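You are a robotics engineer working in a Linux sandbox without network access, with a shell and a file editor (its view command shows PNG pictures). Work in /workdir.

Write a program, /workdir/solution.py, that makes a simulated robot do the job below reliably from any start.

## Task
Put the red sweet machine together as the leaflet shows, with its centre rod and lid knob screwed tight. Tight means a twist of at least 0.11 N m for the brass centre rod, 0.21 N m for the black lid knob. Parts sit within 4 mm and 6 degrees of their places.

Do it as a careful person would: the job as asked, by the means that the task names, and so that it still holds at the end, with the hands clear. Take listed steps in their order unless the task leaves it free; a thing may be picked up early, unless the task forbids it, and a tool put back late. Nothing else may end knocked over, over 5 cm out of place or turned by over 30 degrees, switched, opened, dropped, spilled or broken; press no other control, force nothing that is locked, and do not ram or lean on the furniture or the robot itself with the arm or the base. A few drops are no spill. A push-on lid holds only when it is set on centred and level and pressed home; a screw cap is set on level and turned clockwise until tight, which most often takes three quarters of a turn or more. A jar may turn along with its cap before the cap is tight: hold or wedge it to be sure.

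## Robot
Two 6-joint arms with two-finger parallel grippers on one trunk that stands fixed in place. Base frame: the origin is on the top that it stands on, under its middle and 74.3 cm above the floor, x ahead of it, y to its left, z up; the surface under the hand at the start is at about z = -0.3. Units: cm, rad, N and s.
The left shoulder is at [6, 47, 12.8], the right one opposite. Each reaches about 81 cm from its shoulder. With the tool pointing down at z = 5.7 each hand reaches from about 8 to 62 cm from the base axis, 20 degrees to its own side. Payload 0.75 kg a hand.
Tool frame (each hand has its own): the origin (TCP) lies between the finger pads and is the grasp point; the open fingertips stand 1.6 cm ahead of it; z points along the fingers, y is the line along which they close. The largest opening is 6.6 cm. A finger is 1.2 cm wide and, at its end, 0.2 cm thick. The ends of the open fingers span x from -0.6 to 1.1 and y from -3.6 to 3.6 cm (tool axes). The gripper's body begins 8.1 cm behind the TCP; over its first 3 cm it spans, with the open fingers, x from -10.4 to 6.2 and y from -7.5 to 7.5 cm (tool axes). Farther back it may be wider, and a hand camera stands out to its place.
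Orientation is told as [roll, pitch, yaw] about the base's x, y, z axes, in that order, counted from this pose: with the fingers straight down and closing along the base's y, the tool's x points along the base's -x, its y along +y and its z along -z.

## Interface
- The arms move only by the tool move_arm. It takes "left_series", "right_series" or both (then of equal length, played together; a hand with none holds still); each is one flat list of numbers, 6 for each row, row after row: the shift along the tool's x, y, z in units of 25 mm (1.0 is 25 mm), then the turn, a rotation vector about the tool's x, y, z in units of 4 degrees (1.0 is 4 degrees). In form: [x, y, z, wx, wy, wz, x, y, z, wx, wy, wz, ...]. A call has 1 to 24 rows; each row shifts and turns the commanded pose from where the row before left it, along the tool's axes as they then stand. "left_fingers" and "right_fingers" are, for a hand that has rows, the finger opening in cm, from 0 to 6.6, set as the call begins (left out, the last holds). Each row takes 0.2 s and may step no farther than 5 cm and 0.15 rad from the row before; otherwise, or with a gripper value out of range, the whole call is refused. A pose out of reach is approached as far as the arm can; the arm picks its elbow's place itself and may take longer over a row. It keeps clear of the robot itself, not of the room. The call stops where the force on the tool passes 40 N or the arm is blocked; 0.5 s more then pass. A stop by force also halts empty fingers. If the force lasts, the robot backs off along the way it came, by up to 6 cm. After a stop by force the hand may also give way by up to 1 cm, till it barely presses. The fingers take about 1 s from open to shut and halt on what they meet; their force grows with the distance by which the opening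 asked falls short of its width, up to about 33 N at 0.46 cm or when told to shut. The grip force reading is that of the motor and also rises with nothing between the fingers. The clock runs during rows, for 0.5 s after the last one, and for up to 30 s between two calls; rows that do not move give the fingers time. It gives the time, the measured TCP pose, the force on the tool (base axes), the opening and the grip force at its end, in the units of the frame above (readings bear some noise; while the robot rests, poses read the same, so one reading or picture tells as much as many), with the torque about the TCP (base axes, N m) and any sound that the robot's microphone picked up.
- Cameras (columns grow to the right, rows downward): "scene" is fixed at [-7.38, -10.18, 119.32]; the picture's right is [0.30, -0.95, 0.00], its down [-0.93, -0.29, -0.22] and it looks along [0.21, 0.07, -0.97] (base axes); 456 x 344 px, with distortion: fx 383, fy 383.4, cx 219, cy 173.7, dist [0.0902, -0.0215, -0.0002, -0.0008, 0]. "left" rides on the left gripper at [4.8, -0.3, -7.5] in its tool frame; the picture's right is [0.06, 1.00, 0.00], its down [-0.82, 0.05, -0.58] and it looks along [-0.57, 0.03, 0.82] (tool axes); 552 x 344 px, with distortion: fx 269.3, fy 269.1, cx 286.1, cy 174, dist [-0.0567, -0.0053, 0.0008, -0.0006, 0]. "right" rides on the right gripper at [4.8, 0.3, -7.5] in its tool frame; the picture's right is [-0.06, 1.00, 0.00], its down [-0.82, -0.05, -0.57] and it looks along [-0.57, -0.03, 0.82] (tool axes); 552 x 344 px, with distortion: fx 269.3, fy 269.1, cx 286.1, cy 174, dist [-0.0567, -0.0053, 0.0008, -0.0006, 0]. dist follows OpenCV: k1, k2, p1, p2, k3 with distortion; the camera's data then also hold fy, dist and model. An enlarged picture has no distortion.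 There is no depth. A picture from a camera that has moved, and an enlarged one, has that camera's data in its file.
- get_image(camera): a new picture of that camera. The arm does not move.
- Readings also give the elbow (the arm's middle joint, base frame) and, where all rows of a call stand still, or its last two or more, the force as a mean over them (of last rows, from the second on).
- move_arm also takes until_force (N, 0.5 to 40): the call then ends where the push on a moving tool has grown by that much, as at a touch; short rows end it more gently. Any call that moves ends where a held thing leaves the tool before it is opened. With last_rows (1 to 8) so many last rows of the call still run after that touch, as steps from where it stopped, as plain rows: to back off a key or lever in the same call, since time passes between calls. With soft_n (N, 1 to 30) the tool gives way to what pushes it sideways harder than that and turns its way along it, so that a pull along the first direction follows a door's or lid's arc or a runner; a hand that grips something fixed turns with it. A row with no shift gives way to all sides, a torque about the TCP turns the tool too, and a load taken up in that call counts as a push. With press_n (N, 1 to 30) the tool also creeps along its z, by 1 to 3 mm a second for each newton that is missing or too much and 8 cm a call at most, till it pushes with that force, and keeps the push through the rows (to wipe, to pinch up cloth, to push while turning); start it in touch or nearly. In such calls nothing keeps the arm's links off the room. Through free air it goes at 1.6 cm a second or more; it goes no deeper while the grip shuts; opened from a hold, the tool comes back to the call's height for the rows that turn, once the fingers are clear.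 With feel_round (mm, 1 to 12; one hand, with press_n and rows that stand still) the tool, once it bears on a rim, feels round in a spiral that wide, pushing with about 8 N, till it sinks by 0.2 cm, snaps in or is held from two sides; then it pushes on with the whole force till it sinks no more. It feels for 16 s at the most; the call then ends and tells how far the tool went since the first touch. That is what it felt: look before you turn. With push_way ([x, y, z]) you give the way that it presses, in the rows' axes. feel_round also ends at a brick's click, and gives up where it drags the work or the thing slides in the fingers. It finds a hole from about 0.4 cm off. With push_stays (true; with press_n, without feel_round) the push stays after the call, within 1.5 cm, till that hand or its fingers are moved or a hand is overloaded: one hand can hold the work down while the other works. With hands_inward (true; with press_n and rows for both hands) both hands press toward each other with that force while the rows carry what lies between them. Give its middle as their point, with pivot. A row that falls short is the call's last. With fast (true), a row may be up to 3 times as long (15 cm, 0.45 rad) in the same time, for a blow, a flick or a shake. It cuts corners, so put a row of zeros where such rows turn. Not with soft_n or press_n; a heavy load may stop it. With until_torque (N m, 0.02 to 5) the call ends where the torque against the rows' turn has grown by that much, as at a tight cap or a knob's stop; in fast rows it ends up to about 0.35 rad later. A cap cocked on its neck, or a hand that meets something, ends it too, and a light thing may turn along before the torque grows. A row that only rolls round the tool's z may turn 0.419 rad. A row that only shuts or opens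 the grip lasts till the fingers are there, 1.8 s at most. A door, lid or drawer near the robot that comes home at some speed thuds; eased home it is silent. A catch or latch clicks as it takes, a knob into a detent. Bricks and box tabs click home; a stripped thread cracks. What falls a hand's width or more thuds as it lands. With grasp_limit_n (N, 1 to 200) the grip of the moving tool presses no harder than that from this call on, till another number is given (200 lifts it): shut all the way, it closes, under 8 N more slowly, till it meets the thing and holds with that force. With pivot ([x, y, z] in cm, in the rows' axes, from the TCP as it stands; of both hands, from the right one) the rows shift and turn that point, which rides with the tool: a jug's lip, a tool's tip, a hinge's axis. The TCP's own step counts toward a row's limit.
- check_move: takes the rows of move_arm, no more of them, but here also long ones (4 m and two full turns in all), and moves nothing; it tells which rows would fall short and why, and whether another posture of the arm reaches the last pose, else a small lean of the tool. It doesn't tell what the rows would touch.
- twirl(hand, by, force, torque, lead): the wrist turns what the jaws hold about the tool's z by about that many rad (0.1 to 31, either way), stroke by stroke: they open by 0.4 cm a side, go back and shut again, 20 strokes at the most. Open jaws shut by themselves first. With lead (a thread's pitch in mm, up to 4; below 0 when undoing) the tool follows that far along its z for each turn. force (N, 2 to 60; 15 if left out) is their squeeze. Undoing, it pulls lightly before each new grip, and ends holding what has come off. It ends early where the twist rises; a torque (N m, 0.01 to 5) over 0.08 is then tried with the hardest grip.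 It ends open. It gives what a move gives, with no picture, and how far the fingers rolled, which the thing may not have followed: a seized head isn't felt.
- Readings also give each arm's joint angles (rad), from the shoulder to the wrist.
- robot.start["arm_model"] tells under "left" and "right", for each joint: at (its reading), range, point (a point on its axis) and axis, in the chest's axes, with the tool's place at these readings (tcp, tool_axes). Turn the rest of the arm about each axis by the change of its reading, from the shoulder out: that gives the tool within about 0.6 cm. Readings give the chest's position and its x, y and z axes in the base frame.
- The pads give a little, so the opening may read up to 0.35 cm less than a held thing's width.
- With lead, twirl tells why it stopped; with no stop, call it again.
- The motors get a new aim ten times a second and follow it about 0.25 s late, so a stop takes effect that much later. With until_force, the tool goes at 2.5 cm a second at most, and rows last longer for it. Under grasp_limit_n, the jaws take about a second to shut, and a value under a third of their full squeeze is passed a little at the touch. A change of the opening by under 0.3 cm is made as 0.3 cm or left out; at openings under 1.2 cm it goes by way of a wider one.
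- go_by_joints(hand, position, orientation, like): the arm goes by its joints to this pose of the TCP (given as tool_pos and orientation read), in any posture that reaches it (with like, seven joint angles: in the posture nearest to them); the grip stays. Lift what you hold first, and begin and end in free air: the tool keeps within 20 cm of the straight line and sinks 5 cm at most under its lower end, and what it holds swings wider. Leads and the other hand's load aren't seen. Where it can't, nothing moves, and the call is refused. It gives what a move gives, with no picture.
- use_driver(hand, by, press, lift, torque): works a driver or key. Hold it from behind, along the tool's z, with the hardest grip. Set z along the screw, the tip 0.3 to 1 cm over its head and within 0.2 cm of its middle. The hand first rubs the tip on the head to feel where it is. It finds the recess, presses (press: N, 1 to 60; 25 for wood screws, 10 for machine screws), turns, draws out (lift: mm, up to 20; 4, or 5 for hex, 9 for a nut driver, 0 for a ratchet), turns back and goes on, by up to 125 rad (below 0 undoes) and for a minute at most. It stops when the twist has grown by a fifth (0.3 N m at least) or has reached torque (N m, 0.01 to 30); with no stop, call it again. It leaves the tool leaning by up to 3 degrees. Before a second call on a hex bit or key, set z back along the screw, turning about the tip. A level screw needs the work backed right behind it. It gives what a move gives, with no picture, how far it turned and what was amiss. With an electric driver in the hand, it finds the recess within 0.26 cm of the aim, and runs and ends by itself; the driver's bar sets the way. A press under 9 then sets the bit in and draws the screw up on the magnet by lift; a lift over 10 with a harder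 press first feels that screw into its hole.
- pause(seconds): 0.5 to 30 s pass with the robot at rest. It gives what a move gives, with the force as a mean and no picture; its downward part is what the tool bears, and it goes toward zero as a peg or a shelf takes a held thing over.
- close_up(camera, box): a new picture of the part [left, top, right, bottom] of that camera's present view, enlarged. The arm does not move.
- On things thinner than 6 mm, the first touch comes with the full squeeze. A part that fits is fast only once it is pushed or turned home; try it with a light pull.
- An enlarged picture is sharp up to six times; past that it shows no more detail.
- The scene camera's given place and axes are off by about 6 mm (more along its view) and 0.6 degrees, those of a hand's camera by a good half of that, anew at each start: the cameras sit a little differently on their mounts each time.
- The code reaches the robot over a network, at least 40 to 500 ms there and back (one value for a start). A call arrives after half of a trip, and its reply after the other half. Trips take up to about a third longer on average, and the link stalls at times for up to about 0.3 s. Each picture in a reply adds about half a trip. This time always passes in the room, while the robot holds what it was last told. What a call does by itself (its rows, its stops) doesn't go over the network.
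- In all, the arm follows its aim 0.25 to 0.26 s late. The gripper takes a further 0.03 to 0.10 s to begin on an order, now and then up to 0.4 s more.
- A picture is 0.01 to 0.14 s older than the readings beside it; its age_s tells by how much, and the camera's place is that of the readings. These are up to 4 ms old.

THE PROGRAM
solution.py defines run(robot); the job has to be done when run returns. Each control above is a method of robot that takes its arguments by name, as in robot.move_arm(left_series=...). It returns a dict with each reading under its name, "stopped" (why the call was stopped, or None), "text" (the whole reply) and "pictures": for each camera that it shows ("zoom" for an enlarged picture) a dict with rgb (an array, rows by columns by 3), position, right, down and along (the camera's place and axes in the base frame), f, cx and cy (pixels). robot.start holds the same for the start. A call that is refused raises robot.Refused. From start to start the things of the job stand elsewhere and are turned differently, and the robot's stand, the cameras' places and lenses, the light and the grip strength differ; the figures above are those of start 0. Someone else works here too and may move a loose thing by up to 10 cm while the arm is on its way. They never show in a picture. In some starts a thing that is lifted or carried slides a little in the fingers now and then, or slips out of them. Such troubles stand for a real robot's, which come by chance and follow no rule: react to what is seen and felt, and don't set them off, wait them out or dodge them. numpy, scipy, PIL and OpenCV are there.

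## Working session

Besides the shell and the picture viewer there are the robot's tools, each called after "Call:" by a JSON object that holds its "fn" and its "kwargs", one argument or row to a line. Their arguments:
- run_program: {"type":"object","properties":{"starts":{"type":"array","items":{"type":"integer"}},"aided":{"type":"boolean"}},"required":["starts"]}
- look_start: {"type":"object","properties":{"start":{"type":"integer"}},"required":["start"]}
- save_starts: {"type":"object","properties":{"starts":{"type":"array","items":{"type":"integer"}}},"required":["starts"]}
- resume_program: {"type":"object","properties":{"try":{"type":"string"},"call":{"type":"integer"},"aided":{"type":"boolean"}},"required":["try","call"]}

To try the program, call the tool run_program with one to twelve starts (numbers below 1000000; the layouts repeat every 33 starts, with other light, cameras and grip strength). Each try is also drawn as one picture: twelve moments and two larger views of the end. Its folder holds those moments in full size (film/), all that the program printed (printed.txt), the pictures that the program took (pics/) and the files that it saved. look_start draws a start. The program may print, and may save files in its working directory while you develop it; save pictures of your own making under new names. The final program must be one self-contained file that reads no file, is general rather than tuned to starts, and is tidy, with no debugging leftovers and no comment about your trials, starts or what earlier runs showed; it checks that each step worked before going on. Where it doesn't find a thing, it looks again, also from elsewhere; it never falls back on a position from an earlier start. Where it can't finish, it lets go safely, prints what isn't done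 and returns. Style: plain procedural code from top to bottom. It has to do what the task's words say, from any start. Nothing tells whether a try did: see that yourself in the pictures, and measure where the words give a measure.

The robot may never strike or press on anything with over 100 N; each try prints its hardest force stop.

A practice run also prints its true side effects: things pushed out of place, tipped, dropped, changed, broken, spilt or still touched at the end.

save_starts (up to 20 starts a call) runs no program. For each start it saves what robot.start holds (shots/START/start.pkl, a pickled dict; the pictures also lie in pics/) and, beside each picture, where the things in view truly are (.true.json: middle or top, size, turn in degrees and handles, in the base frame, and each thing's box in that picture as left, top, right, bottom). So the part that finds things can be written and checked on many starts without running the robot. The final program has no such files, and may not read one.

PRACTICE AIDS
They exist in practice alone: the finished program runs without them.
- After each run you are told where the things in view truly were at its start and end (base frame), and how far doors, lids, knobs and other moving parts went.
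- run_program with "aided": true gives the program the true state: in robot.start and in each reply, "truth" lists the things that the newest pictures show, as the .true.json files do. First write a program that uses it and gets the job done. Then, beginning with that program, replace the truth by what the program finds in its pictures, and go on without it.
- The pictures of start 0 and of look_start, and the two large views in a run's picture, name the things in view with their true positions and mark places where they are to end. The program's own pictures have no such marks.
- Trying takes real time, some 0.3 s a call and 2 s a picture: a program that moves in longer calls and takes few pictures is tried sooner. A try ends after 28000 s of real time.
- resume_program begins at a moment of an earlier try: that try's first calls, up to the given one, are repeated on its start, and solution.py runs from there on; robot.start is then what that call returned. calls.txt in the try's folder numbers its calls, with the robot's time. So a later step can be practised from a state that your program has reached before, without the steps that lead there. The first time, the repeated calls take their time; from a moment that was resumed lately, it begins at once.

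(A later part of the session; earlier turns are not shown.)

```bash
cd /workdir; ls dev; wc -l dev/s*.py
```

```text
a.py
aided.py
build.py
c1.py
cal_off.pkl
dbg.py
e1.py
e10.py
e2.py
e3.py
e4.py
e5.py
e6.py
e7.py
e8.py
e9.py
e_lib.py
ed.py
f1.py
kin.py
m1.py
m2.py
m3.py
m4.py
m5.py
m6.py
mock.py
mont.py
off.py
off7.py
old
p1.py
s1_geom.py
s2_plan.py
s3_motion.py
s4_vision.py
s5_calib.py
s6_find.py
s7_job.py
s8_screw.py
s9_main.py
t1.py
t2.py
t3.py
t4.py
truth.py
vis0.py
  318 dev/s1_geom.py
  258 dev/s2_plan.py
  191 dev/s3_motion.py
  320 dev/s4_vision.py
  134 dev/s5_calib.py
  232 dev/s6_find.py
  237 dev/s7_job.py
   91 dev/s8_screw.py
   66 dev/s9_main.py
 1847 total
```

```bash
cd /workdir/dev; cat s1_geom.py
```

```text
"""Assemble the sweet machine in the order of its leaflet.

Lengths are in cm and poses are 4 x 4 matrices. The world frame is the base frame with z = 0 on the table.
"""
from functools import cache

import cv2
import numpy as np
from scipy.optimize import least_squares
from scipy.spatial.transform import Rotation

HANDS = ("left", "right")
OTHER = {"left": "right", "right": "left"}
ARM = {}  # per hand: joint readings, joint command, opening, calibration and what it holds
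THING = {}  # per thing: its kind and its pose
SCENE = {}  # lens and pose of the fixed camera
DICE = np.random.default_rng(0)  # draws viewpoints and detours


# ---------------------------------------------------------------- poses

def rot(vector):
    return cv2.Rodrigues(np.asarray(vector, float))[0]


def rotvec(R):
    return Rotation.from_matrix(R[:3, :3]).as_rotvec()


def frame(p=(0, 0, 0), R=np.eye(3)):
    T = np.eye(4)
    T[:3, :3], T[:3, 3] = R, p
    return T


def shift(x=0.0, y=0.0, z=0.0):
    return frame((x, y, z))


def turn(x=0.0, y=0.0, z=0.0):
    return frame(R=rot((x, y, z)))


def twist(six):
    return frame(six[:3], rot(six[3:6]))


def inv(T):
    return frame(-T[:3, :3].T @ T[:3, 3], T[:3, :3].T)


def apply(T, points):
    return np.asarray(points, float) @ T[:3, :3].T + T[:3, 3]


def unit(v):
    return v / np.maximum(np.linalg.norm(v, axis=-1, keepdims=True), 1e-9)


def between(A, B, share):
    return frame(A[:3, 3] + share * (B[:3, 3] - A[:3, 3]), A[:3, :3] @ rot(share * rotvec(inv(A) @ B)))


def apart(A, B):
    """Distance and angle between two poses."""
    return np.linalg.norm(A[:3, 3] - B[:3, 3]), np.linalg.norm(rotvec(inv(A) @ B))


def yaw_of(T):
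    return np.arctan2(T[1, 0], T[0, 0])


def circle(count):
    return np.arange(count) * 2 * np.pi / count


def lattice(x, y, z, pitch):
    axes = [pitch * np.arange(-round(half / pitch), round(half / pitch) + 1) for half in (x, y, z)]
    return np.stack(np.meshgrid(*axes), -1).reshape(-1, 3)


# ---------------------------------------------------------------- arms

DOWN = frame(R=np.diag([-1.0, 1.0, -1.0]))
UPPER_ARM, FOREARM, WRIST, ELBOW_BEND = 30.585, 30.0, 19.97, 0.196
FINGERTIP, OPEN = 1.6, 6.6
SHOULDER = {"left": shift(6, 47, 12.8), "right": shift(6, -47, 12.8)}
MIRROR = {"left": np.array([-1, 1, 1, -1, 1, -1]), "right": np.ones(6)}
LOWEST = np.array([-2.2, -1.6, 0.30, -2.6, 0.12, -2.9])
HIGHEST = np.array([2.2, 1.10, 2.90, 2.6, 2.08, 2.9])


def chain(q):
    """Tool pose, joint points and joint axes, seen from the shoulder."""
    waist = rot((0, 0, q[0]))
    elbow = waist @ (np.sin(q[1] + ELBOW_BEND), 0, np.cos(q[1] + ELBOW_BEND)) * UPPER_ARM
    forearm = waist @ rot((0, q[1] + q[2], 0))
    wrist = elbow + forearm[:, 2] * FOREARM
    rolled = forearm @ rot((0, 0, q[3]))
    R = rolled @ rot((0, q[4], 0)) @ rot((0, 0, q[5]))
    points = np.array([(0, 0, 0), (0, 0, 0), elbow, wrist, wrist, wrist])
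    axes = np.array([(0, 0, 1), waist[:, 1], waist[:, 1], forearm[:, 2], rolled[:, 1], R[:, 2]])
    return frame(wrist + R[:, 2] * WRIST, R), points, axes


def jacobian(q):
    T, points, axes = chain(q)
    return np.vstack([np.cross(axes, T[:3, 3] - points).T, axes.T])


def set_calibration(hand, values):
    """values: six joint offsets, the error of the camera's mount and the error of the shoulder's place."""
    arm = ARM[hand]
    arm.update(calibration=values, offset=values[:6], eye=arm["mount"] @ twist(values[6:12]),
               base=SHOULDER[hand] @ twist(values[12:]))


def tool(hand, q=None):
    """Where the tool truly is at these joint readings."""
    arm = ARM[hand]
    return arm["base"] @ chain((arm["q"] if q is None else q) + arm["offset"])[0]


def joints(hand, T):
    """The joint readings that put the tool at T, or None if it is out of reach."""
    T = inv(ARM[hand]["base"]) @ T
    wrist = T[:3, 3] - T[:3, 2] * WRIST
    cosine = (wrist @ wrist - UPPER_ARM ** 2 - FOREARM ** 2) / (2 * UPPER_ARM * FOREARM)
    if abs(cosine) >= 1:
        return None
    bend = np.arccos(cosine)
    lean = np.arctan2(np.hypot(*wrist[:2]), wrist[2]) - np.arctan2(FOREARM * np.sin(bend), UPPER_ARM + FOREARM * cosine)
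    waist = np.arctan2(wrist[1], wrist[0])
    M = (rot((0, 0, waist)) @ rot((0, lean + bend, 0))).T @ T[:3, :3]
    q = [waist, lean - ELBOW_BEND, bend + ELBOW_BEND, np.arctan2(M[1, 2], M[0, 2]),
         np.arccos(np.clip(M[2, 2], -1, 1)), np.arctan2(M[2, 1], -M[2, 0])]
    return q - ARM[hand]["offset"]


def free_hand(point):
    """The empty hand that is nearer to the point."""
    return min(HANDS, key=lambda hand: (bool(ARM[hand]["held"]), np.linalg.norm(SHOULDER[hand][:3, 3] - point)))


def reach(hand, T, spare=0.0):
    """Like joints, but only within the joints' ranges."""
    q = joints(hand, T)
    return q if q is not None and (q > LOWEST + spare).all() and (q < HIGHEST - spare).all() else None


# ---------------------------------------------------------------- shapes

def box(half_x, half_y, bottom, top, x=0.0, y=0.0):
    return (x, y, (bottom + top) / 2, half_x, half_y, (top - bottom) / 2, 0)


def cylinder(radius, bottom, top, x=0.0, y=0.0):
    return (x, y, (bottom + top) / 2, radius, radius, (top - bottom) / 2, 1)


# Each shape stands on its origin. The body's origin is under its spindle, and its front faces -y.
DECK, WELL, SPINDLE_TOP, SOCKET = 10.5, 8.7, 13.7, 5.2
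POST_LENGTH, PANE_HEIGHT = 12.8, 10.9
CORNERS = [(1, 1), (-1, 1), (-1, -1), (1, -1)]
SHAPE = {
    "body": [box(7.8, 9.5, 0, 1.2, y=-1.7), box(6.7, 6.7, 1.2, WELL), cylinder(0.36, WELL, SPINDLE_TOP),
             box(6.7, 1.4, WELL, DECK, y=5.3), box(6.7, 1.4, WELL, DECK, y=-5.3),
             box(1.4, 6.7, WELL, DECK, x=5.3), box(1.4, 6.7, WELL, DECK, x=-5.3),
             box(0.28, 0.6, 4.7, 9.45, 3.33, -7.3), box(0.28, 0.6, 4.7, 9.45, -3.33, -7.3),
             box(3.0, 2.0, 1.2, 3.0, y=-8.8)],
    "coin plate": [box(2.95, 0.29, 0, 5.5), box(1.1, 0.9, 1.4, 3.6, y=-1.2), box(2.1, 0.4, 2.1, 3.0, y=-2.5)],
    "wheel": [cylinder(3.75, 0, 1), cylinder(1.19, 1, 2.4)],
    "stirrer": [cylinder(1.19, 0, 1.4), box(3.4, 0.17, 0.08, 0.42), box(0.17, 3.4, 0.08, 0.42)],
    "rod": [cylinder(1.08, 0, 1.5), cylinder(0.68, 1.5, 5.5), cylinder(0.98, 5.5, 8.3), cylinder(0.36, 8.3, 12)],
    "post": [box(0.8, 0.8, 0, POST_LENGTH)],
    "pane": [box(4.75, 0.15, 0, PANE_HEIGHT)],
    "lid": [box(6.6, 6.6, 0, 1.2), cylinder(1.8, 1.2, 2.8)],
    "knob": [cylinder(1.56, 0, 1.8)],
    "post rack": [box(6, 10, 0, 2)],
    "pane rack": [box(6.2, 10, 0, 2.6)],
    "leaflet": [box(21, 0.85, 0, 0.7 + 2.15 * i, y=1.52 * i - 8.7) for i in range(13)],
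    "clutter": [box(36, 70, 0, 14, 30)],  # stands for all that has not been found yet
    "room": [cylinder(6.4, 0, 8, -2.6), cylinder(3.5, 0, 90, -3), box(5, 100, 0, 100, 80)]
            + [cylinder(8, 0, 12, 6, y) for y in (-47, 47)] + [box(17, 11, 0, 1.5, 0, y) for y in (-47, 47)],
}
SHAPE = {kind: np.array(solids, float) for kind, solids in (SHAPE | {"front": SHAPE["body"]}).items()}


def kind_of(name):
    return THING[name]["kind"]


def holder(name):
    return next((hand for hand in HANDS if ARM[hand]["held"] == name), None)


def pose_of(name):
    hand = holder(name)
    return tool(hand) @ ARM[hand]["grip"] if hand else THING[name]["pose"]


def set_pose(name, T):
    hand = holder(name)
    THING[name]["pose"] = T
    if hand:
        ARM[hand]["grip"] = inv(tool(hand)) @ T


def bounding_ball(solids):
    low, high = (solids[:, :3] - solids[:, 3:6]).min(0), (solids[:, :3] + solids[:, 3:6]).max(0)
    return (low + high) / 2, np.linalg.norm(high - low) / 2


BOUNDS = {kind: bounding_ball(solids) for kind, solids in SHAPE.items()}


def middle_of(kind):
    return BOUNDS[kind][0]


def distance_to(kind, T, points):
    """Signed distance from each point to a shape at pose T."""
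    solids = SHAPE[kind]
    local = apply(inv(T), points)[:, None] - solids[:, :3]
    out = np.abs(local) - solids[:, 3:6]
    is_round = solids[:, 6] > 0
    out[:, is_round, 0] = np.hypot(local[:, is_round, 0], local[:, is_round, 1]) - solids[is_round, 3]
    out[:, is_round, 1] = -99
    return (np.linalg.norm(np.maximum(out, 0), axis=2) + np.minimum(out.max(2), 0)).min(1)


def skin_of(kind, pitch):
    """Points spread over the surface of a shape."""
    points = []
    for solid in SHAPE[kind]:
        axes = [np.linspace(-1, 1, int(2 * half / pitch) + 2) for half in solid[3:6]]
        grid = np.stack(np.meshgrid(*axes), -1).reshape(-1, 3)
        grid = grid[np.abs(grid).max(1) == 1]
        if solid[6]:
            grid[:, :2] = unit(grid[:, :2]) * np.abs(grid[:, :2]).max(1, keepdims=True)
        points.append(solid[:3] + grid * solid[3:6])
    return np.vstack(points)


SKIN = {kind: skin_of(kind, 7 if kind == "leaflet" else 1.3) for kind in SHAPE if kind not in ("room", "clutter")}


def points_of(name):
    return apply(pose_of(name), SKIN[kind_of(name)])


def finger_section(depth):
    """Half width, inner face and outer face of a shut finger, that far behind its tip."""
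    return 0.6 + 2.1 * min(depth / 6.6, 1), 0.08 * depth, 0.2 + 2.45 * min(depth / 5.6, 1)


def gripper_balls():
    """Balls that fill the shut gripper: x, y, z, radius, and the side to which each moves on opening."""
    balls = [(4.8, 0, -7.7, 1.4, 0), (3, 0, -8.4, 0.9, 0), (-9.5, 0, -11.6, 2.9, 0), (-6, 0, -12.6, 2.3, 0),
             (-1, 0, -12.5, 3.8, 0), (-0.5, 0, -16.5, 4.2, 0), (0, 0, -20, 4.2, 0)]
    balls += [(x, y, -8.6, 1.8, 0) for x in (-1.3, 1.0) for y in np.linspace(-6.4, 6.4, 8)]
    for depth in (0.12, 0.6, 1.2, 1.9, 2.7, 3.6, 4.6, 5.8, 7.2):
        half, inner, outer = finger_section(depth)
        radius = (outer - inner) / 2
        balls += [(x * (half - 0.8 * radius), side * (inner + radius), FINGERTIP - depth, radius, side)
                  for x in (-1, -0.33, 0.33, 1) for side in (-1, 1)]
    return np.array(balls)


GRIPPER = gripper_balls()


def hand_balls(T, width):
    centres = GRIPPER[:, :3] + np.outer(GRIPPER[:, 4], (0, width / 2, 0))
    return apply(T, centres), GRIPPER[:, 3]


def arm_balls(hand, q=None, width=None):
    arm = ARM[hand]
    T, points, _ = chain((arm["q"] if q is None else q) + arm["offset"])
    centres, radii = hand_balls(arm["base"] @ T, arm["width"] if width is None else width)
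    shares = np.linspace(0, 1, 8)[:, None]
    links = np.vstack([points[2] * shares[4:], points[2] + (points[3] - points[2]) * shares[1:7]])
    return np.vstack([centres, apply(arm["base"], links)]), np.r_[radii, 4.5, 5, 5.5, 5.5, 5, 4, 3.5, 3.5, 3.5, 3.5]


def free_space(points, ignore=()):
    """Distance from each point to the table and to what stands on it."""
    held = [arm["held"] for arm in ARM.values()]
    nearest = points[:, 2]
    for name, thing in THING.items():
        if thing["pose"] is not None and name not in ignore and name not in held:
            nearest = np.minimum(nearest, distance_to(thing["kind"], thing["pose"], points))
    return nearest


def load_points(hand, q=None):
    arm = ARM[hand]
    return apply(tool(hand, q) @ arm["grip"], SKIN[THING[arm["held"]]["kind"]]) if arm["held"] else np.zeros((0, 3))


def with_load(hand, q=None, width=None):
    centres, radii = arm_balls(hand, q, width)
    load = load_points(hand, q)
    return np.vstack([centres, load]), np.r_[radii, np.full(len(load), 0.3)]


def gap_between(first, second):
    squares = (first[0] ** 2).sum(1)[:, None] + (second[0] ** 2).sum(1) - 2 * first[0] @ second[0].T
    return (np.sqrt(np.maximum(squares, 0)) - first[1][:, None] - second[1]).min()


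def clearance(hand, q, width=None):
    """Smallest gap between the arm with its load and everything else."""
    centres, radii = with_load(hand, q, width)
    return min((free_space(centres) - radii).min(), gap_between((centres, radii), with_load(OTHER[hand])) - 1)
```

```bash
cd /workdir/dev; cat s2_plan.py
```

```text
# ---------------------------------------------------------------- where the parts go, and how they are held

POST_TOP = WELL + POST_LENGTH
THREAD = 0.5  # how far the rod and the knob sink as they are screwed on
ROD_TOP, LID_FOOT = 24.6, 20.7

# Per kind, in the leaflet's order: the height of its foot when set in place, how far above that it first meets
# its seat, the number of turns at which it looks alike, and how far above its place the fingers let it go.
SEAT = {
    "coin plate": (5.0, 4.4, 1, 1.8),
    "wheel": (WELL, SPINDLE_TOP - WELL, 3, 0),
    "stirrer": (WELL + 2.4, SPINDLE_TOP - WELL - 2.4, 4, 0),
    "rod": (SPINDLE_TOP - 0.6, 0.6, 24, 0),
    "post": (WELL, DECK - WELL, 4, 0),
    "pane": (DECK, POST_TOP - DECK, 2, 0),
    "lid": (LID_FOOT, ROD_TOP - LID_FOOT, 4, 0),
    "knob": (ROD_TOP - 0.6, 0.6, 24, 0),
}
# How each part may rest on the table. The coin plate leans on its lower edge and its handle.
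RESTING = {kind: [np.eye(4)] for kind in SHAPE} | {
    "coin plate": [shift(z=0.29 * np.sin(0.7)) @ turn(x=0.7)],
    "rod": [np.eye(4), shift(z=1.08) @ turn(x=np.pi / 2 + 0.015)],
    "post": [shift(z=0.8) @ turn(x=np.pi / 2)],
    "pane": [shift(z=0.15) @ turn(x=np.pi / 2)],
}
HANDED_OVER = ("rod", "post", "pane")  # too unsteady to be stood on the table between two grasps
HOVER = 1.4


def places(kind):
    """The poses, in the body's frame, that parts of this kind have in the finished machine."""
    height = SEAT[kind][0]
    if kind == "post":
        return [shift(x * SOCKET, y * SOCKET, height) for x, y in CORNERS]
    if kind == "pane":
        return [turn(z=angle) @ shift(0, SOCKET, height) for angle in circle(4)]
    return [shift(0, -7.08 if kind == "coin plate" else 0, height)]


def nearest_goal(kind, place, T):
    """Of the alike turns in which a part fills its place, the one nearest to the pose T."""
    return min((place @ turn(z=angle) for angle in circle(SEAT[kind][2])), key=lambda goal: apart(pose_of("body") @ goal, T)[1])


def pinch(point, yaw, tilt, width, cost):
    """A grasp whose fingers bear on the point, a little behind their tips. Its pose is the tool's, seen from the part."""
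    pose = frame(point) @ turn(z=yaw) @ turn(y=-np.radians(tilt)) @ DOWN @ shift(z=0.6 - FINGERTIP)
    return dict(pose=pose, width=width, opening=min(width + 1.8, OPEN), tilt=tilt, cost=cost + (tilt / 40) ** 2)


def pinches(kind):
    tilts = (0, 8, -8, 16, -16, 25, -25, 35, -35, 45, -45, 55)
    steep = tilts + (-55, 65, -65, 78, -78, 90, -90)
    if kind == "coin plate":
        return [pinch((0, 0, 4.7), yaw + np.pi / 2, tilt, 5.9, 0) for yaw in circle(2) for tilt in tilts]
    if kind == "post":
        return [pinch((0, 0, z), yaw, tilt, 1.6, abs(z - 9.5) / 5) for z in (8, 9.5, 11.3) for yaw in circle(4) for tilt in steep]
    if kind == "pane":
        return [pinch((x, 0, z), yaw, tilt, 0.3, abs(z - 8.6) / 5 + abs(x) / 5) for x in (0, -2, 2) for z in (7, 8.6, 9.8)
                for yaw in circle(2) for tilt in steep]
    if kind == "rod":
        return [pinch((0, 0, 6.5), yaw, tilt, 1.96, 0) for yaw in circle(24) for tilt in steep]
    holds = {"wheel": [(1.75, 2.36, 0)], "stirrer": [(0.85, 2.36, 0), (1.25, 2.36, 1)], "lid": [(2.05, 3.5, 0)], "knob": [(0.9, 3.1, 0)]}
    return [pinch((0, 0, height + min(abs(tilt), 35) / 150), yaw, tilt, width, cost)
            for height, width, cost in holds[kind] for yaw in circle(24) for tilt in tilts]


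def fits_hand(kind, grasp):
    """Whether nothing but the pads touches the part."""
    centres, radii = hand_balls(grasp["pose"], grasp["width"] + 0.3)
    gaps = distance_to(kind, np.eye(4), centres) - radii
    return gaps.min() > 0.08 and gaps[GRIPPER[:, 4] == 0].min() > 0.5


def back_off(kind, pose):
    """How far the tool draws back along its axis till the fingertips are well clear of the part."""
    points = apply(inv(pose), SKIN[kind])
    return FINGERTIP + 2.0 - points[np.abs(points[:, 0]) < 2.2, 2].min(initial=FINGERTIP)


GRASPS = {kind: [dict(grasp, away=back_off(kind, grasp["pose"])) for grasp in pinches(kind) if fits_hand(kind, grasp)]
          for kind in SEAT}


# ---------------------------------------------------------------- choosing hands and grasps

def cheapest(options, extra_cost, leeway=0.15):
    """Within leeway, the option with the least sum of its own cost (its first item) and a slow, non-negative extra cost."""
    best, least = None, np.inf
    for option in sorted(options, key=lambda option: option[0]):
        if option[0] >= least - leeway:
            break
        cost = option[0] + extra_cost(*option[1:])
        if cost < least:
            best, least = (cost,) + tuple(option[1:]), cost
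    return best


def cost_of(option):
    return option[0] if option else np.inf


def strain(hand, poses):
    """A cost for running through these tool poses in one posture: infinite if the arm can't."""
    cost, before = 0, None
    for T in poses:
        q = reach(hand, T, 0.02)
        if q is None or q[2] < 0.46 or (before is not None and np.abs(q - before).max() > 1.2):
            return np.inf
        cost = max(cost, 4 * max(0, 0.7 - q[2]) + 4 * max(0, 0.5 - q[4]) + 3 * max(0, q[4] - 1.95))
        before = q
    return cost


def squeeze(hand, poses, width, name, least=0.25):
    """A cost for the lack of room around the hand at these tool poses: infinite if it would touch."""
    gap = np.inf
    for T in poses:
        centres, radii = arm_balls(hand, joints(hand, T), width)
        gaps = free_space(centres, (name,)) - radii
        gaps += np.where(radii < 0.3, 0.6 * (gaps >= centres[:, 2] - radii), -0.3 * (radii > 1.3))
        if gaps.min() < least or (centres[:, 2] - radii).min() < 0.1:
            return np.inf
        gap = min(gap, gaps.min())
    return 2 * max(0, 0.8 - gap)


def pick_poses(kind, T, grasp):
    """The tool at the part, half way and all the way back from it, and with the part lifted."""
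    at = T @ grasp["pose"]
    lift = {"pane": 4.0, "post": 3.5}.get(kind, 3.0)
    return [at, at @ shift(z=-grasp["away"] / 2), at @ shift(z=-grasp["away"]), shift(z=lift) @ at]


def hover_height(kind):
    foot, entry, _, _ = SEAT[kind]
    return max(entry, DECK - foot) + HOVER


def place_poses(kind, goal, grasp):
    """The tool over the seat, half way down, right down, where it lets go, and drawn back."""
    at = THING["body"]["pose"] @ goal @ grasp["pose"]
    top, short = hover_height(kind), SEAT[kind][3]
    low = shift(z=short) @ at
    return [shift(z=top) @ at, shift(z=(top + short) / 2) @ at, at, low, low @ shift(z=1.2 - grasp["away"])]


def pick_room(name, T, hand, grasp, least=0.25):
    return squeeze(hand, pick_poses(kind_of(name), T, grasp), grasp["opening"], name, least)


def ways_to_hold(name):
    """(cost, hand, grasp) for the hold that a hand has on the part, or else for each grasp that is within reach."""
    hand, kind = holder(name), kind_of(name)
    if hand:
        return [(0, hand, ARM[hand]["grasp"])]
    ways = [(strain(hand, pick_poses(kind, pose_of(name), grasp)) + grasp["cost"], hand, grasp) for hand in HANDS for grasp in GRASPS[kind]]
    return [way for way in ways if way[0] < np.inf]


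def room_to_hold(name, hand, grasp):
    return 0 if holder(name) else pick_room(name, pose_of(name), hand, grasp)


def goals_in_reach(kind, place, hand, grasp):
    """(cost, goal) for each of the alike turns in which this hold can bring the part to its place."""
    goals = [place @ turn(z=angle) for angle in circle(SEAT[kind][2])]
    ways = [(strain(hand, place_poses(kind, goal, grasp)), goal) for goal in goals]
    return [way for way in ways if way[0] < np.inf]


def best_goal(name, place, hand, grasp):
    def room(goal):
        poses = place_poses(kind_of(name), goal, grasp)
        return squeeze(hand, [poses[i] for i in (3, 4, 1, 0)], min(grasp["width"] + 0.8, OPEN), name, 0.1)

    return cheapest(goals_in_reach(kind_of(name), place, hand, grasp), room)


def ways_to_place(kind, place):
    """(cost, hand, grasp) for each hold with which the place is within reach."""
    ways = [(min(map(cost_of, goals_in_reach(kind, place, hand, grasp)), default=np.inf) + grasp["cost"], hand, grasp)
            for hand in HANDS for grasp in GRASPS[kind]]
    return [way for way in ways if way[0] < np.inf]


def plan_direct(name, place):
    """The best (cost, hand, grasp) that takes the part to its place in one grasp, or None."""
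    def extra_cost(hand, grasp):
        cost = cost_of(best_goal(name, place, hand, grasp))
        return cost + room_to_hold(name, hand, grasp) if cost < np.inf else cost

    return cheapest(ways_to_hold(name), extra_cost)


def free_spots(name):
    """Resting poses on clear parts of the table."""
    spots = lattice(18, 36, 0, 6) + (26, 0, 0)
    room = np.min([distance_to(thing["kind"], thing["pose"], spots + (0, 0, 1)) for other, thing in THING.items()
                   if other != name and thing["pose"] is not None], axis=0)
    rest = RESTING[kind_of(name)][0]
    rest = frame(apply(rest, middle_of(kind_of(name))) * (-1, -1, 0)) @ rest
    size = np.linalg.norm(apply(rest, SKIN[kind_of(name)])[:, :2], axis=1).max()
    return [frame(spot) @ turn(z=yaw) @ rest for spot in spots[np.argsort(-room)][:(room > size + 2).sum()] for yaw in circle(8)]


def meeting_poses():
    """Poses in the air, beside the machine, at which a part may change hands."""
    body = THING["body"]["pose"][:3, 3]
    return [frame(spot) @ turn(z=yaw) @ turn(y=lean) @ shift(z=-8) for lean in (0, -0.6, 0.6)
            for spot in lattice(8, 20, 0, 8) + (27, 0, 27) if np.hypot(*(spot - body)[:2]) > 14 for yaw in circle(12)]


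def hands_agree(giving, taking):
    """Whether two hands can hold a part by these grasps, and come and go, without meeting."""
    return all(gap_between(hand_balls(giving["pose"] @ shift(z=-first), giving["opening"]),
                           hand_balls(taking["pose"] @ shift(z=-second), taking["opening"])) > 0.8
               for first, second in ((0, 0), (3, 0), (0, 3)))


def plan_two_grasps(name, place):
    """The best (hand, grasp, pose between, second hand, second grasp) by way of the table or the other hand, or None."""
    kind = kind_of(name)
    in_air = kind in HANDED_OVER
    stops = meeting_poses() if in_air else free_spots(name)
    firsts, seconds = ways_to_hold(name), ways_to_place(kind, place)
    ways = firsts + seconds

    @cache
    def room_at_end(i):
        return room_to_hold(name, *ways[i][1:]) if i < len(firsts) else cost_of(best_goal(name, place, *ways[i][1:]))

    @cache
    def strains(i):
        return np.array([strain(ways[i][1], pick_poses(kind, stop, ways[i][2])) for stop in stops])

    def room_between(stop, holds):
        cost = sum(pick_room(name, stop, hand, grasp, 2.5 if in_air else 0.6) for _, hand, grasp in holds)
        if in_air and cost < np.inf:
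            arms = [arm_balls(hand, joints(hand, stop @ grasp["pose"]), grasp["opening"]) for _, hand, grasp in holds]
            if gap_between(*arms) < 0.7 or free_space(apply(stop, SKIN[kind]), (name,)).min() < 3:
                return np.inf
        return cost

    @cache
    def best_stop(i, j):
        return cheapest([(cost, stop, (ways[i], ways[j])) for cost, stop in zip(strains(i) + strains(j), stops)], room_between, 0.5)

    def extra_cost(i, j):
        if room_at_end(i) == np.inf or room_at_end(j) == np.inf or (in_air and not hands_agree(ways[i][2], ways[j][2])):
            return np.inf
        return room_at_end(i) + room_at_end(j) + cost_of(best_stop(i, j))

    best = cheapest([(ways[i][0] + ways[j][0], i, j) for i in range(len(firsts)) for j in range(len(firsts), len(ways))
                     if ways[i][1] != ways[j][1] or not in_air], extra_cost, 0.8)
    return best and ways[best[1]][1:] + (best_stop(*best[1:])[1],) + ways[best[2]][1:]
```

```bash
cd /workdir/dev; cat s3_motion.py
```

```text
# ---------------------------------------------------------------- moving

class Trouble(Exception):
    """A step did not work out."""


PARKED = np.array([0, -0.55, 1.55, 0, 1.95, 0])
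STIFFNESS = np.array([4300, 26500, 22700, 7800, 3700, 1000])  # N cm per rad


def take_readings(reply):
    """Joint readings are coarse; the finer reading of the TCP sharpens them."""
    for hand, arm in ARM.items():
        if hand + "_tool_pos" in reply:
            q = np.delete(reply[hand + "_joint angles"], 2) * MIRROR[hand]
            J = jacobian(q)[:3]
            miss = reply[hand + "_tool_pos"] - (SHOULDER[hand] @ chain(q)[0])[:3, 3]
            arm["q"] = q + J.T @ np.linalg.solve(J @ J.T + 150 * np.eye(3), miss)
            arm["width"] = reply[hand + "_grip_width"]
    return reply


def give(q):
    """How far each joint sags under the arm's weight, and how far it trails its command while it moves."""
    T, points, axes = chain(q)
    spans = T[:3, 3] + points[3] - 2 * points
    spans[1] += points[2]
    levers = -np.cross(axes, spans)[:, 2] / 100
    return (levers * (0, 0.0165, 0.015, 0.055, 0.025, 0),
            np.abs(levers) * (0, 0.0117, 0.0115, 0, 0, 0) + (0.0018, 0.0001, 0.0001, 0.0015, 0.0023, 0.003))


def anchor(robot, hand):
    """Make the commanded pose known by sending the arm to where it stands."""
    arm = ARM[hand]
    command = arm["q"] - give(arm["q"])[0]
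    T = SHOULDER[hand] @ chain(command)[0]
    take_readings(robot.go_by_joints(hand=hand, position=T[:3, 3].tolist(),
                                     orientation=Rotation.from_matrix((T @ DOWN)[:3, :3]).as_euler("xyz").tolist(),
                                     like=np.insert(command * MIRROR[hand], 2, 0).tolist()))
    arm.update(command=command, anchored=True)


def play(robot, hand, commands, **options):
    """Send joint commands as rows of tool steps."""
    arm = ARM[hand]
    for first in range(0, len(commands), 24):
        rows = []
        for command in commands[first:first + 24]:
            step = inv(chain(arm["command"])[0]) @ chain(command)[0]
            rows += (step[:3, 3] / 2.5).tolist() + (np.degrees(rotvec(step)) / 4).tolist()
            arm["command"] = command
        try:
            reply = take_readings(robot.move_arm(**{hand + "_series": rows}, **options))
        except robot.Refused as refusal:
            reply = {"stopped": refusal}
        if reply["stopped"]:
            arm.update(command=arm["q"], anchored=False)
            if arm["held"] and "left the tool" in str(reply["stopped"]):
                THING[arm["held"]].update(pose=pose_of(arm["held"]), lost=True)
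                arm["held"] = None
            elif "body" in THING:
                THING["body"]["lost"] = True
            raise Trouble(f"the {hand} arm stopped: {reply['stopped']}")
    return reply


def follow(robot, hand, path, press=0.0, **options):
    """Run through joint readings, leading each joint by what it loses to weight and friction. press is a push downward in N."""
    arm = ARM[hand]
    if not arm["anchored"]:
        anchor(robot, hand)
    start = turning_point = arm["q"]
    commands = []
    for q in path:
        sag, friction = give(q)
        push = -press * jacobian(q)[2] / STIFFNESS
        moved = np.abs(q - turning_point) > 0.0008
        arm["way"] = np.where(moved, np.sign(q - turning_point), np.where(np.abs(push) > 0.001, np.sign(push), arm["way"]))
        turning_point = np.where(moved, q, turning_point)
        commands.append(q - sag + arm["way"] * friction * arm["drag"] + arm["trim"] + push)
    reply = play(robot, hand, commands, **options)
    if not press:
        lag = 0.15 * (np.abs(path[-1] - start) > 0.02) * np.clip(path[-1] - arm["q"], -0.006, 0.006)
        arm["trim"] = np.clip(arm["trim"] + lag, -0.008, 0.008)
        arm["drag"] = np.clip(arm["drag"] + lag * arm["way"] / friction, 0.7, 1.3)
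    return reply


def line(hand, A, B, pace):
    distance, angle = apart(A, B)
    count = int(max(distance / pace, angle / min(0.12, 0.1 * pace))) + 1
    path = [joints(hand, between(A, B, (i + 1) / count)) for i in range(count)]
    if any(q is None for q in path) or np.abs(np.diff([joints(hand, A)] + path, axis=0)).max() > 1:
        raise Trouble(f"a straight move of the {hand} hand is out of reach")
    return path


def glide(robot, hand, *poses, pace=1.0, **options):
    """Move the tool along straight lines, by at most pace per row."""
    stops = (tool(hand),) + poses
    return follow(robot, hand, [q for A, B in zip(stops, poses) for q in line(hand, A, B, pace)], **options)


def nudge(robot, hand, step):
    """Shift the command without turning it. A tiny roll to and fro makes the arm take up even the smallest step."""
    now = tool(hand, ARM[hand]["command"])
    commands = line(hand, now, frame(step) @ now, 0.3)
    return play(robot, hand, commands + [commands[-1] + (0, 0, 0, 0, 0, 0.0014), commands[-1]])


def settle(robot, hand, T, within=0.1):
    """Bring the fingertips closely to their place."""
    for _ in range(5):
        miss = apply(T, (0, 0, 1)) - apply(tool(hand), (0, 0, 1))
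        if np.abs(miss).max() < within:
            return
        nudge(robot, hand, miss * (0.6, 0.6, 0.9))


def set_fingers(robot, hand, width, rows=3, **options):
    return play(robot, hand, [ARM[hand]["command"]] * rows, **{hand + "_fingers": float(min(width, OPEN))}, **options)


def joint_steps(a, b, pace):
    """Postures on the straight way from a to b, such that nothing moves much farther than pace between them."""
    probes = [chain(a + (b - a) * share)[0] for share in np.linspace(0, 1, 5)]
    length = 4 * max(max(distance, 28 * angle) for distance, angle in map(apart, probes, probes[1:]))
    count = int(max(length, 15 * np.abs(b - a).max()) / pace) + 1
    return [a + (b - a) * (i + 1) / count for i in range(count)]


def route(hand, goal):
    """Postures that lead to the goal clear of everything."""
    start = ARM[hand]["q"]
    ends = [(tool(hand, q), clearance(hand, q) - 0.15) for q in (start, goal)]
    checked = {}

    def is_free(q):
        T = tool(hand, q)
        return clearance(hand, q) >= min(2.5, *(gap + 0.2 * max(0, apart(T, end)[0] - 3) for end, gap in ends))

    def is_open(a, b):
        key = a.tobytes() + b.tobytes()
        if key not in checked:
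            steps = joint_steps(a, b, 2.0)
            checked[key] = all(map(is_free, steps[::-4] + steps))
        return checked[key]

    def exits(q):
        T = tool(hand, q)
        moved = [joints(hand, pose) for pose in (shift(z=3) @ T, shift(z=7) @ T, shift(z=14) @ T, T @ shift(z=-6))]
        raised = [q - (0, angle, 0, 0, -angle, 0) for angle in (0.15, 0.35)]
        inside = [np.clip(p, LOWEST, HIGHEST) for p in moved + raised if p is not None]
        return [p for p in inside if np.abs(p - q).max() < 1 and is_open(q, p)]

    if is_open(start, goal):
        return [goal]
    outs, ins = [[]] + [[q] for q in exits(start)], [[]] + [[q] for q in exits(goal)]
    middles = [[]]
    for _ in range(30):
        q = start + (goal - start) * DICE.uniform(0, 1, 6)
        q[:3] += DICE.uniform((-0.4, -0.8, -0.5), (0.4, 0, 0.5))
        middles.append([np.clip(q, LOWEST, HIGHEST)])
    paths = [[start] + out + middle + back + [goal] for out in outs for middle in middles for back in ins]
    for path in sorted(paths, key=lambda p: np.linalg.norm(np.diff(p, axis=0) * (3, 3, 2, 1, 1, 1), axis=1).sum()):
        if all(map(is_open, path, path[1:])):
            return path[1:]
    raise Trouble(f"no clear way for the {hand} arm")


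def travel(robot, hand, goal):
    """Go to a posture through free air."""
    arm = ARM[hand]
    if goal is None:
        raise Trouble(f"a pose is out of the {hand} arm's reach")
    if np.abs(goal - arm["q"]).max() > 0.02:
        stops = [arm["q"]] + route(hand, goal)
        path = []
        for a, b in zip(stops, stops[1:]):
            steps = joint_steps(a, b, 3.0 if arm["held"] else 3.4)
            path += [(2 * a + steps[0]) / 3] + steps[:-1] + [(2 * b + ([a] + steps)[-2]) / 3, b]
        follow(robot, hand, path)


def park(robot, hand):
    travel(robot, hand, PARKED)
    if not ARM[hand]["held"] and ARM[hand]["width"] < OPEN - 0.4:
        set_fingers(robot, hand, OPEN, 1)
```

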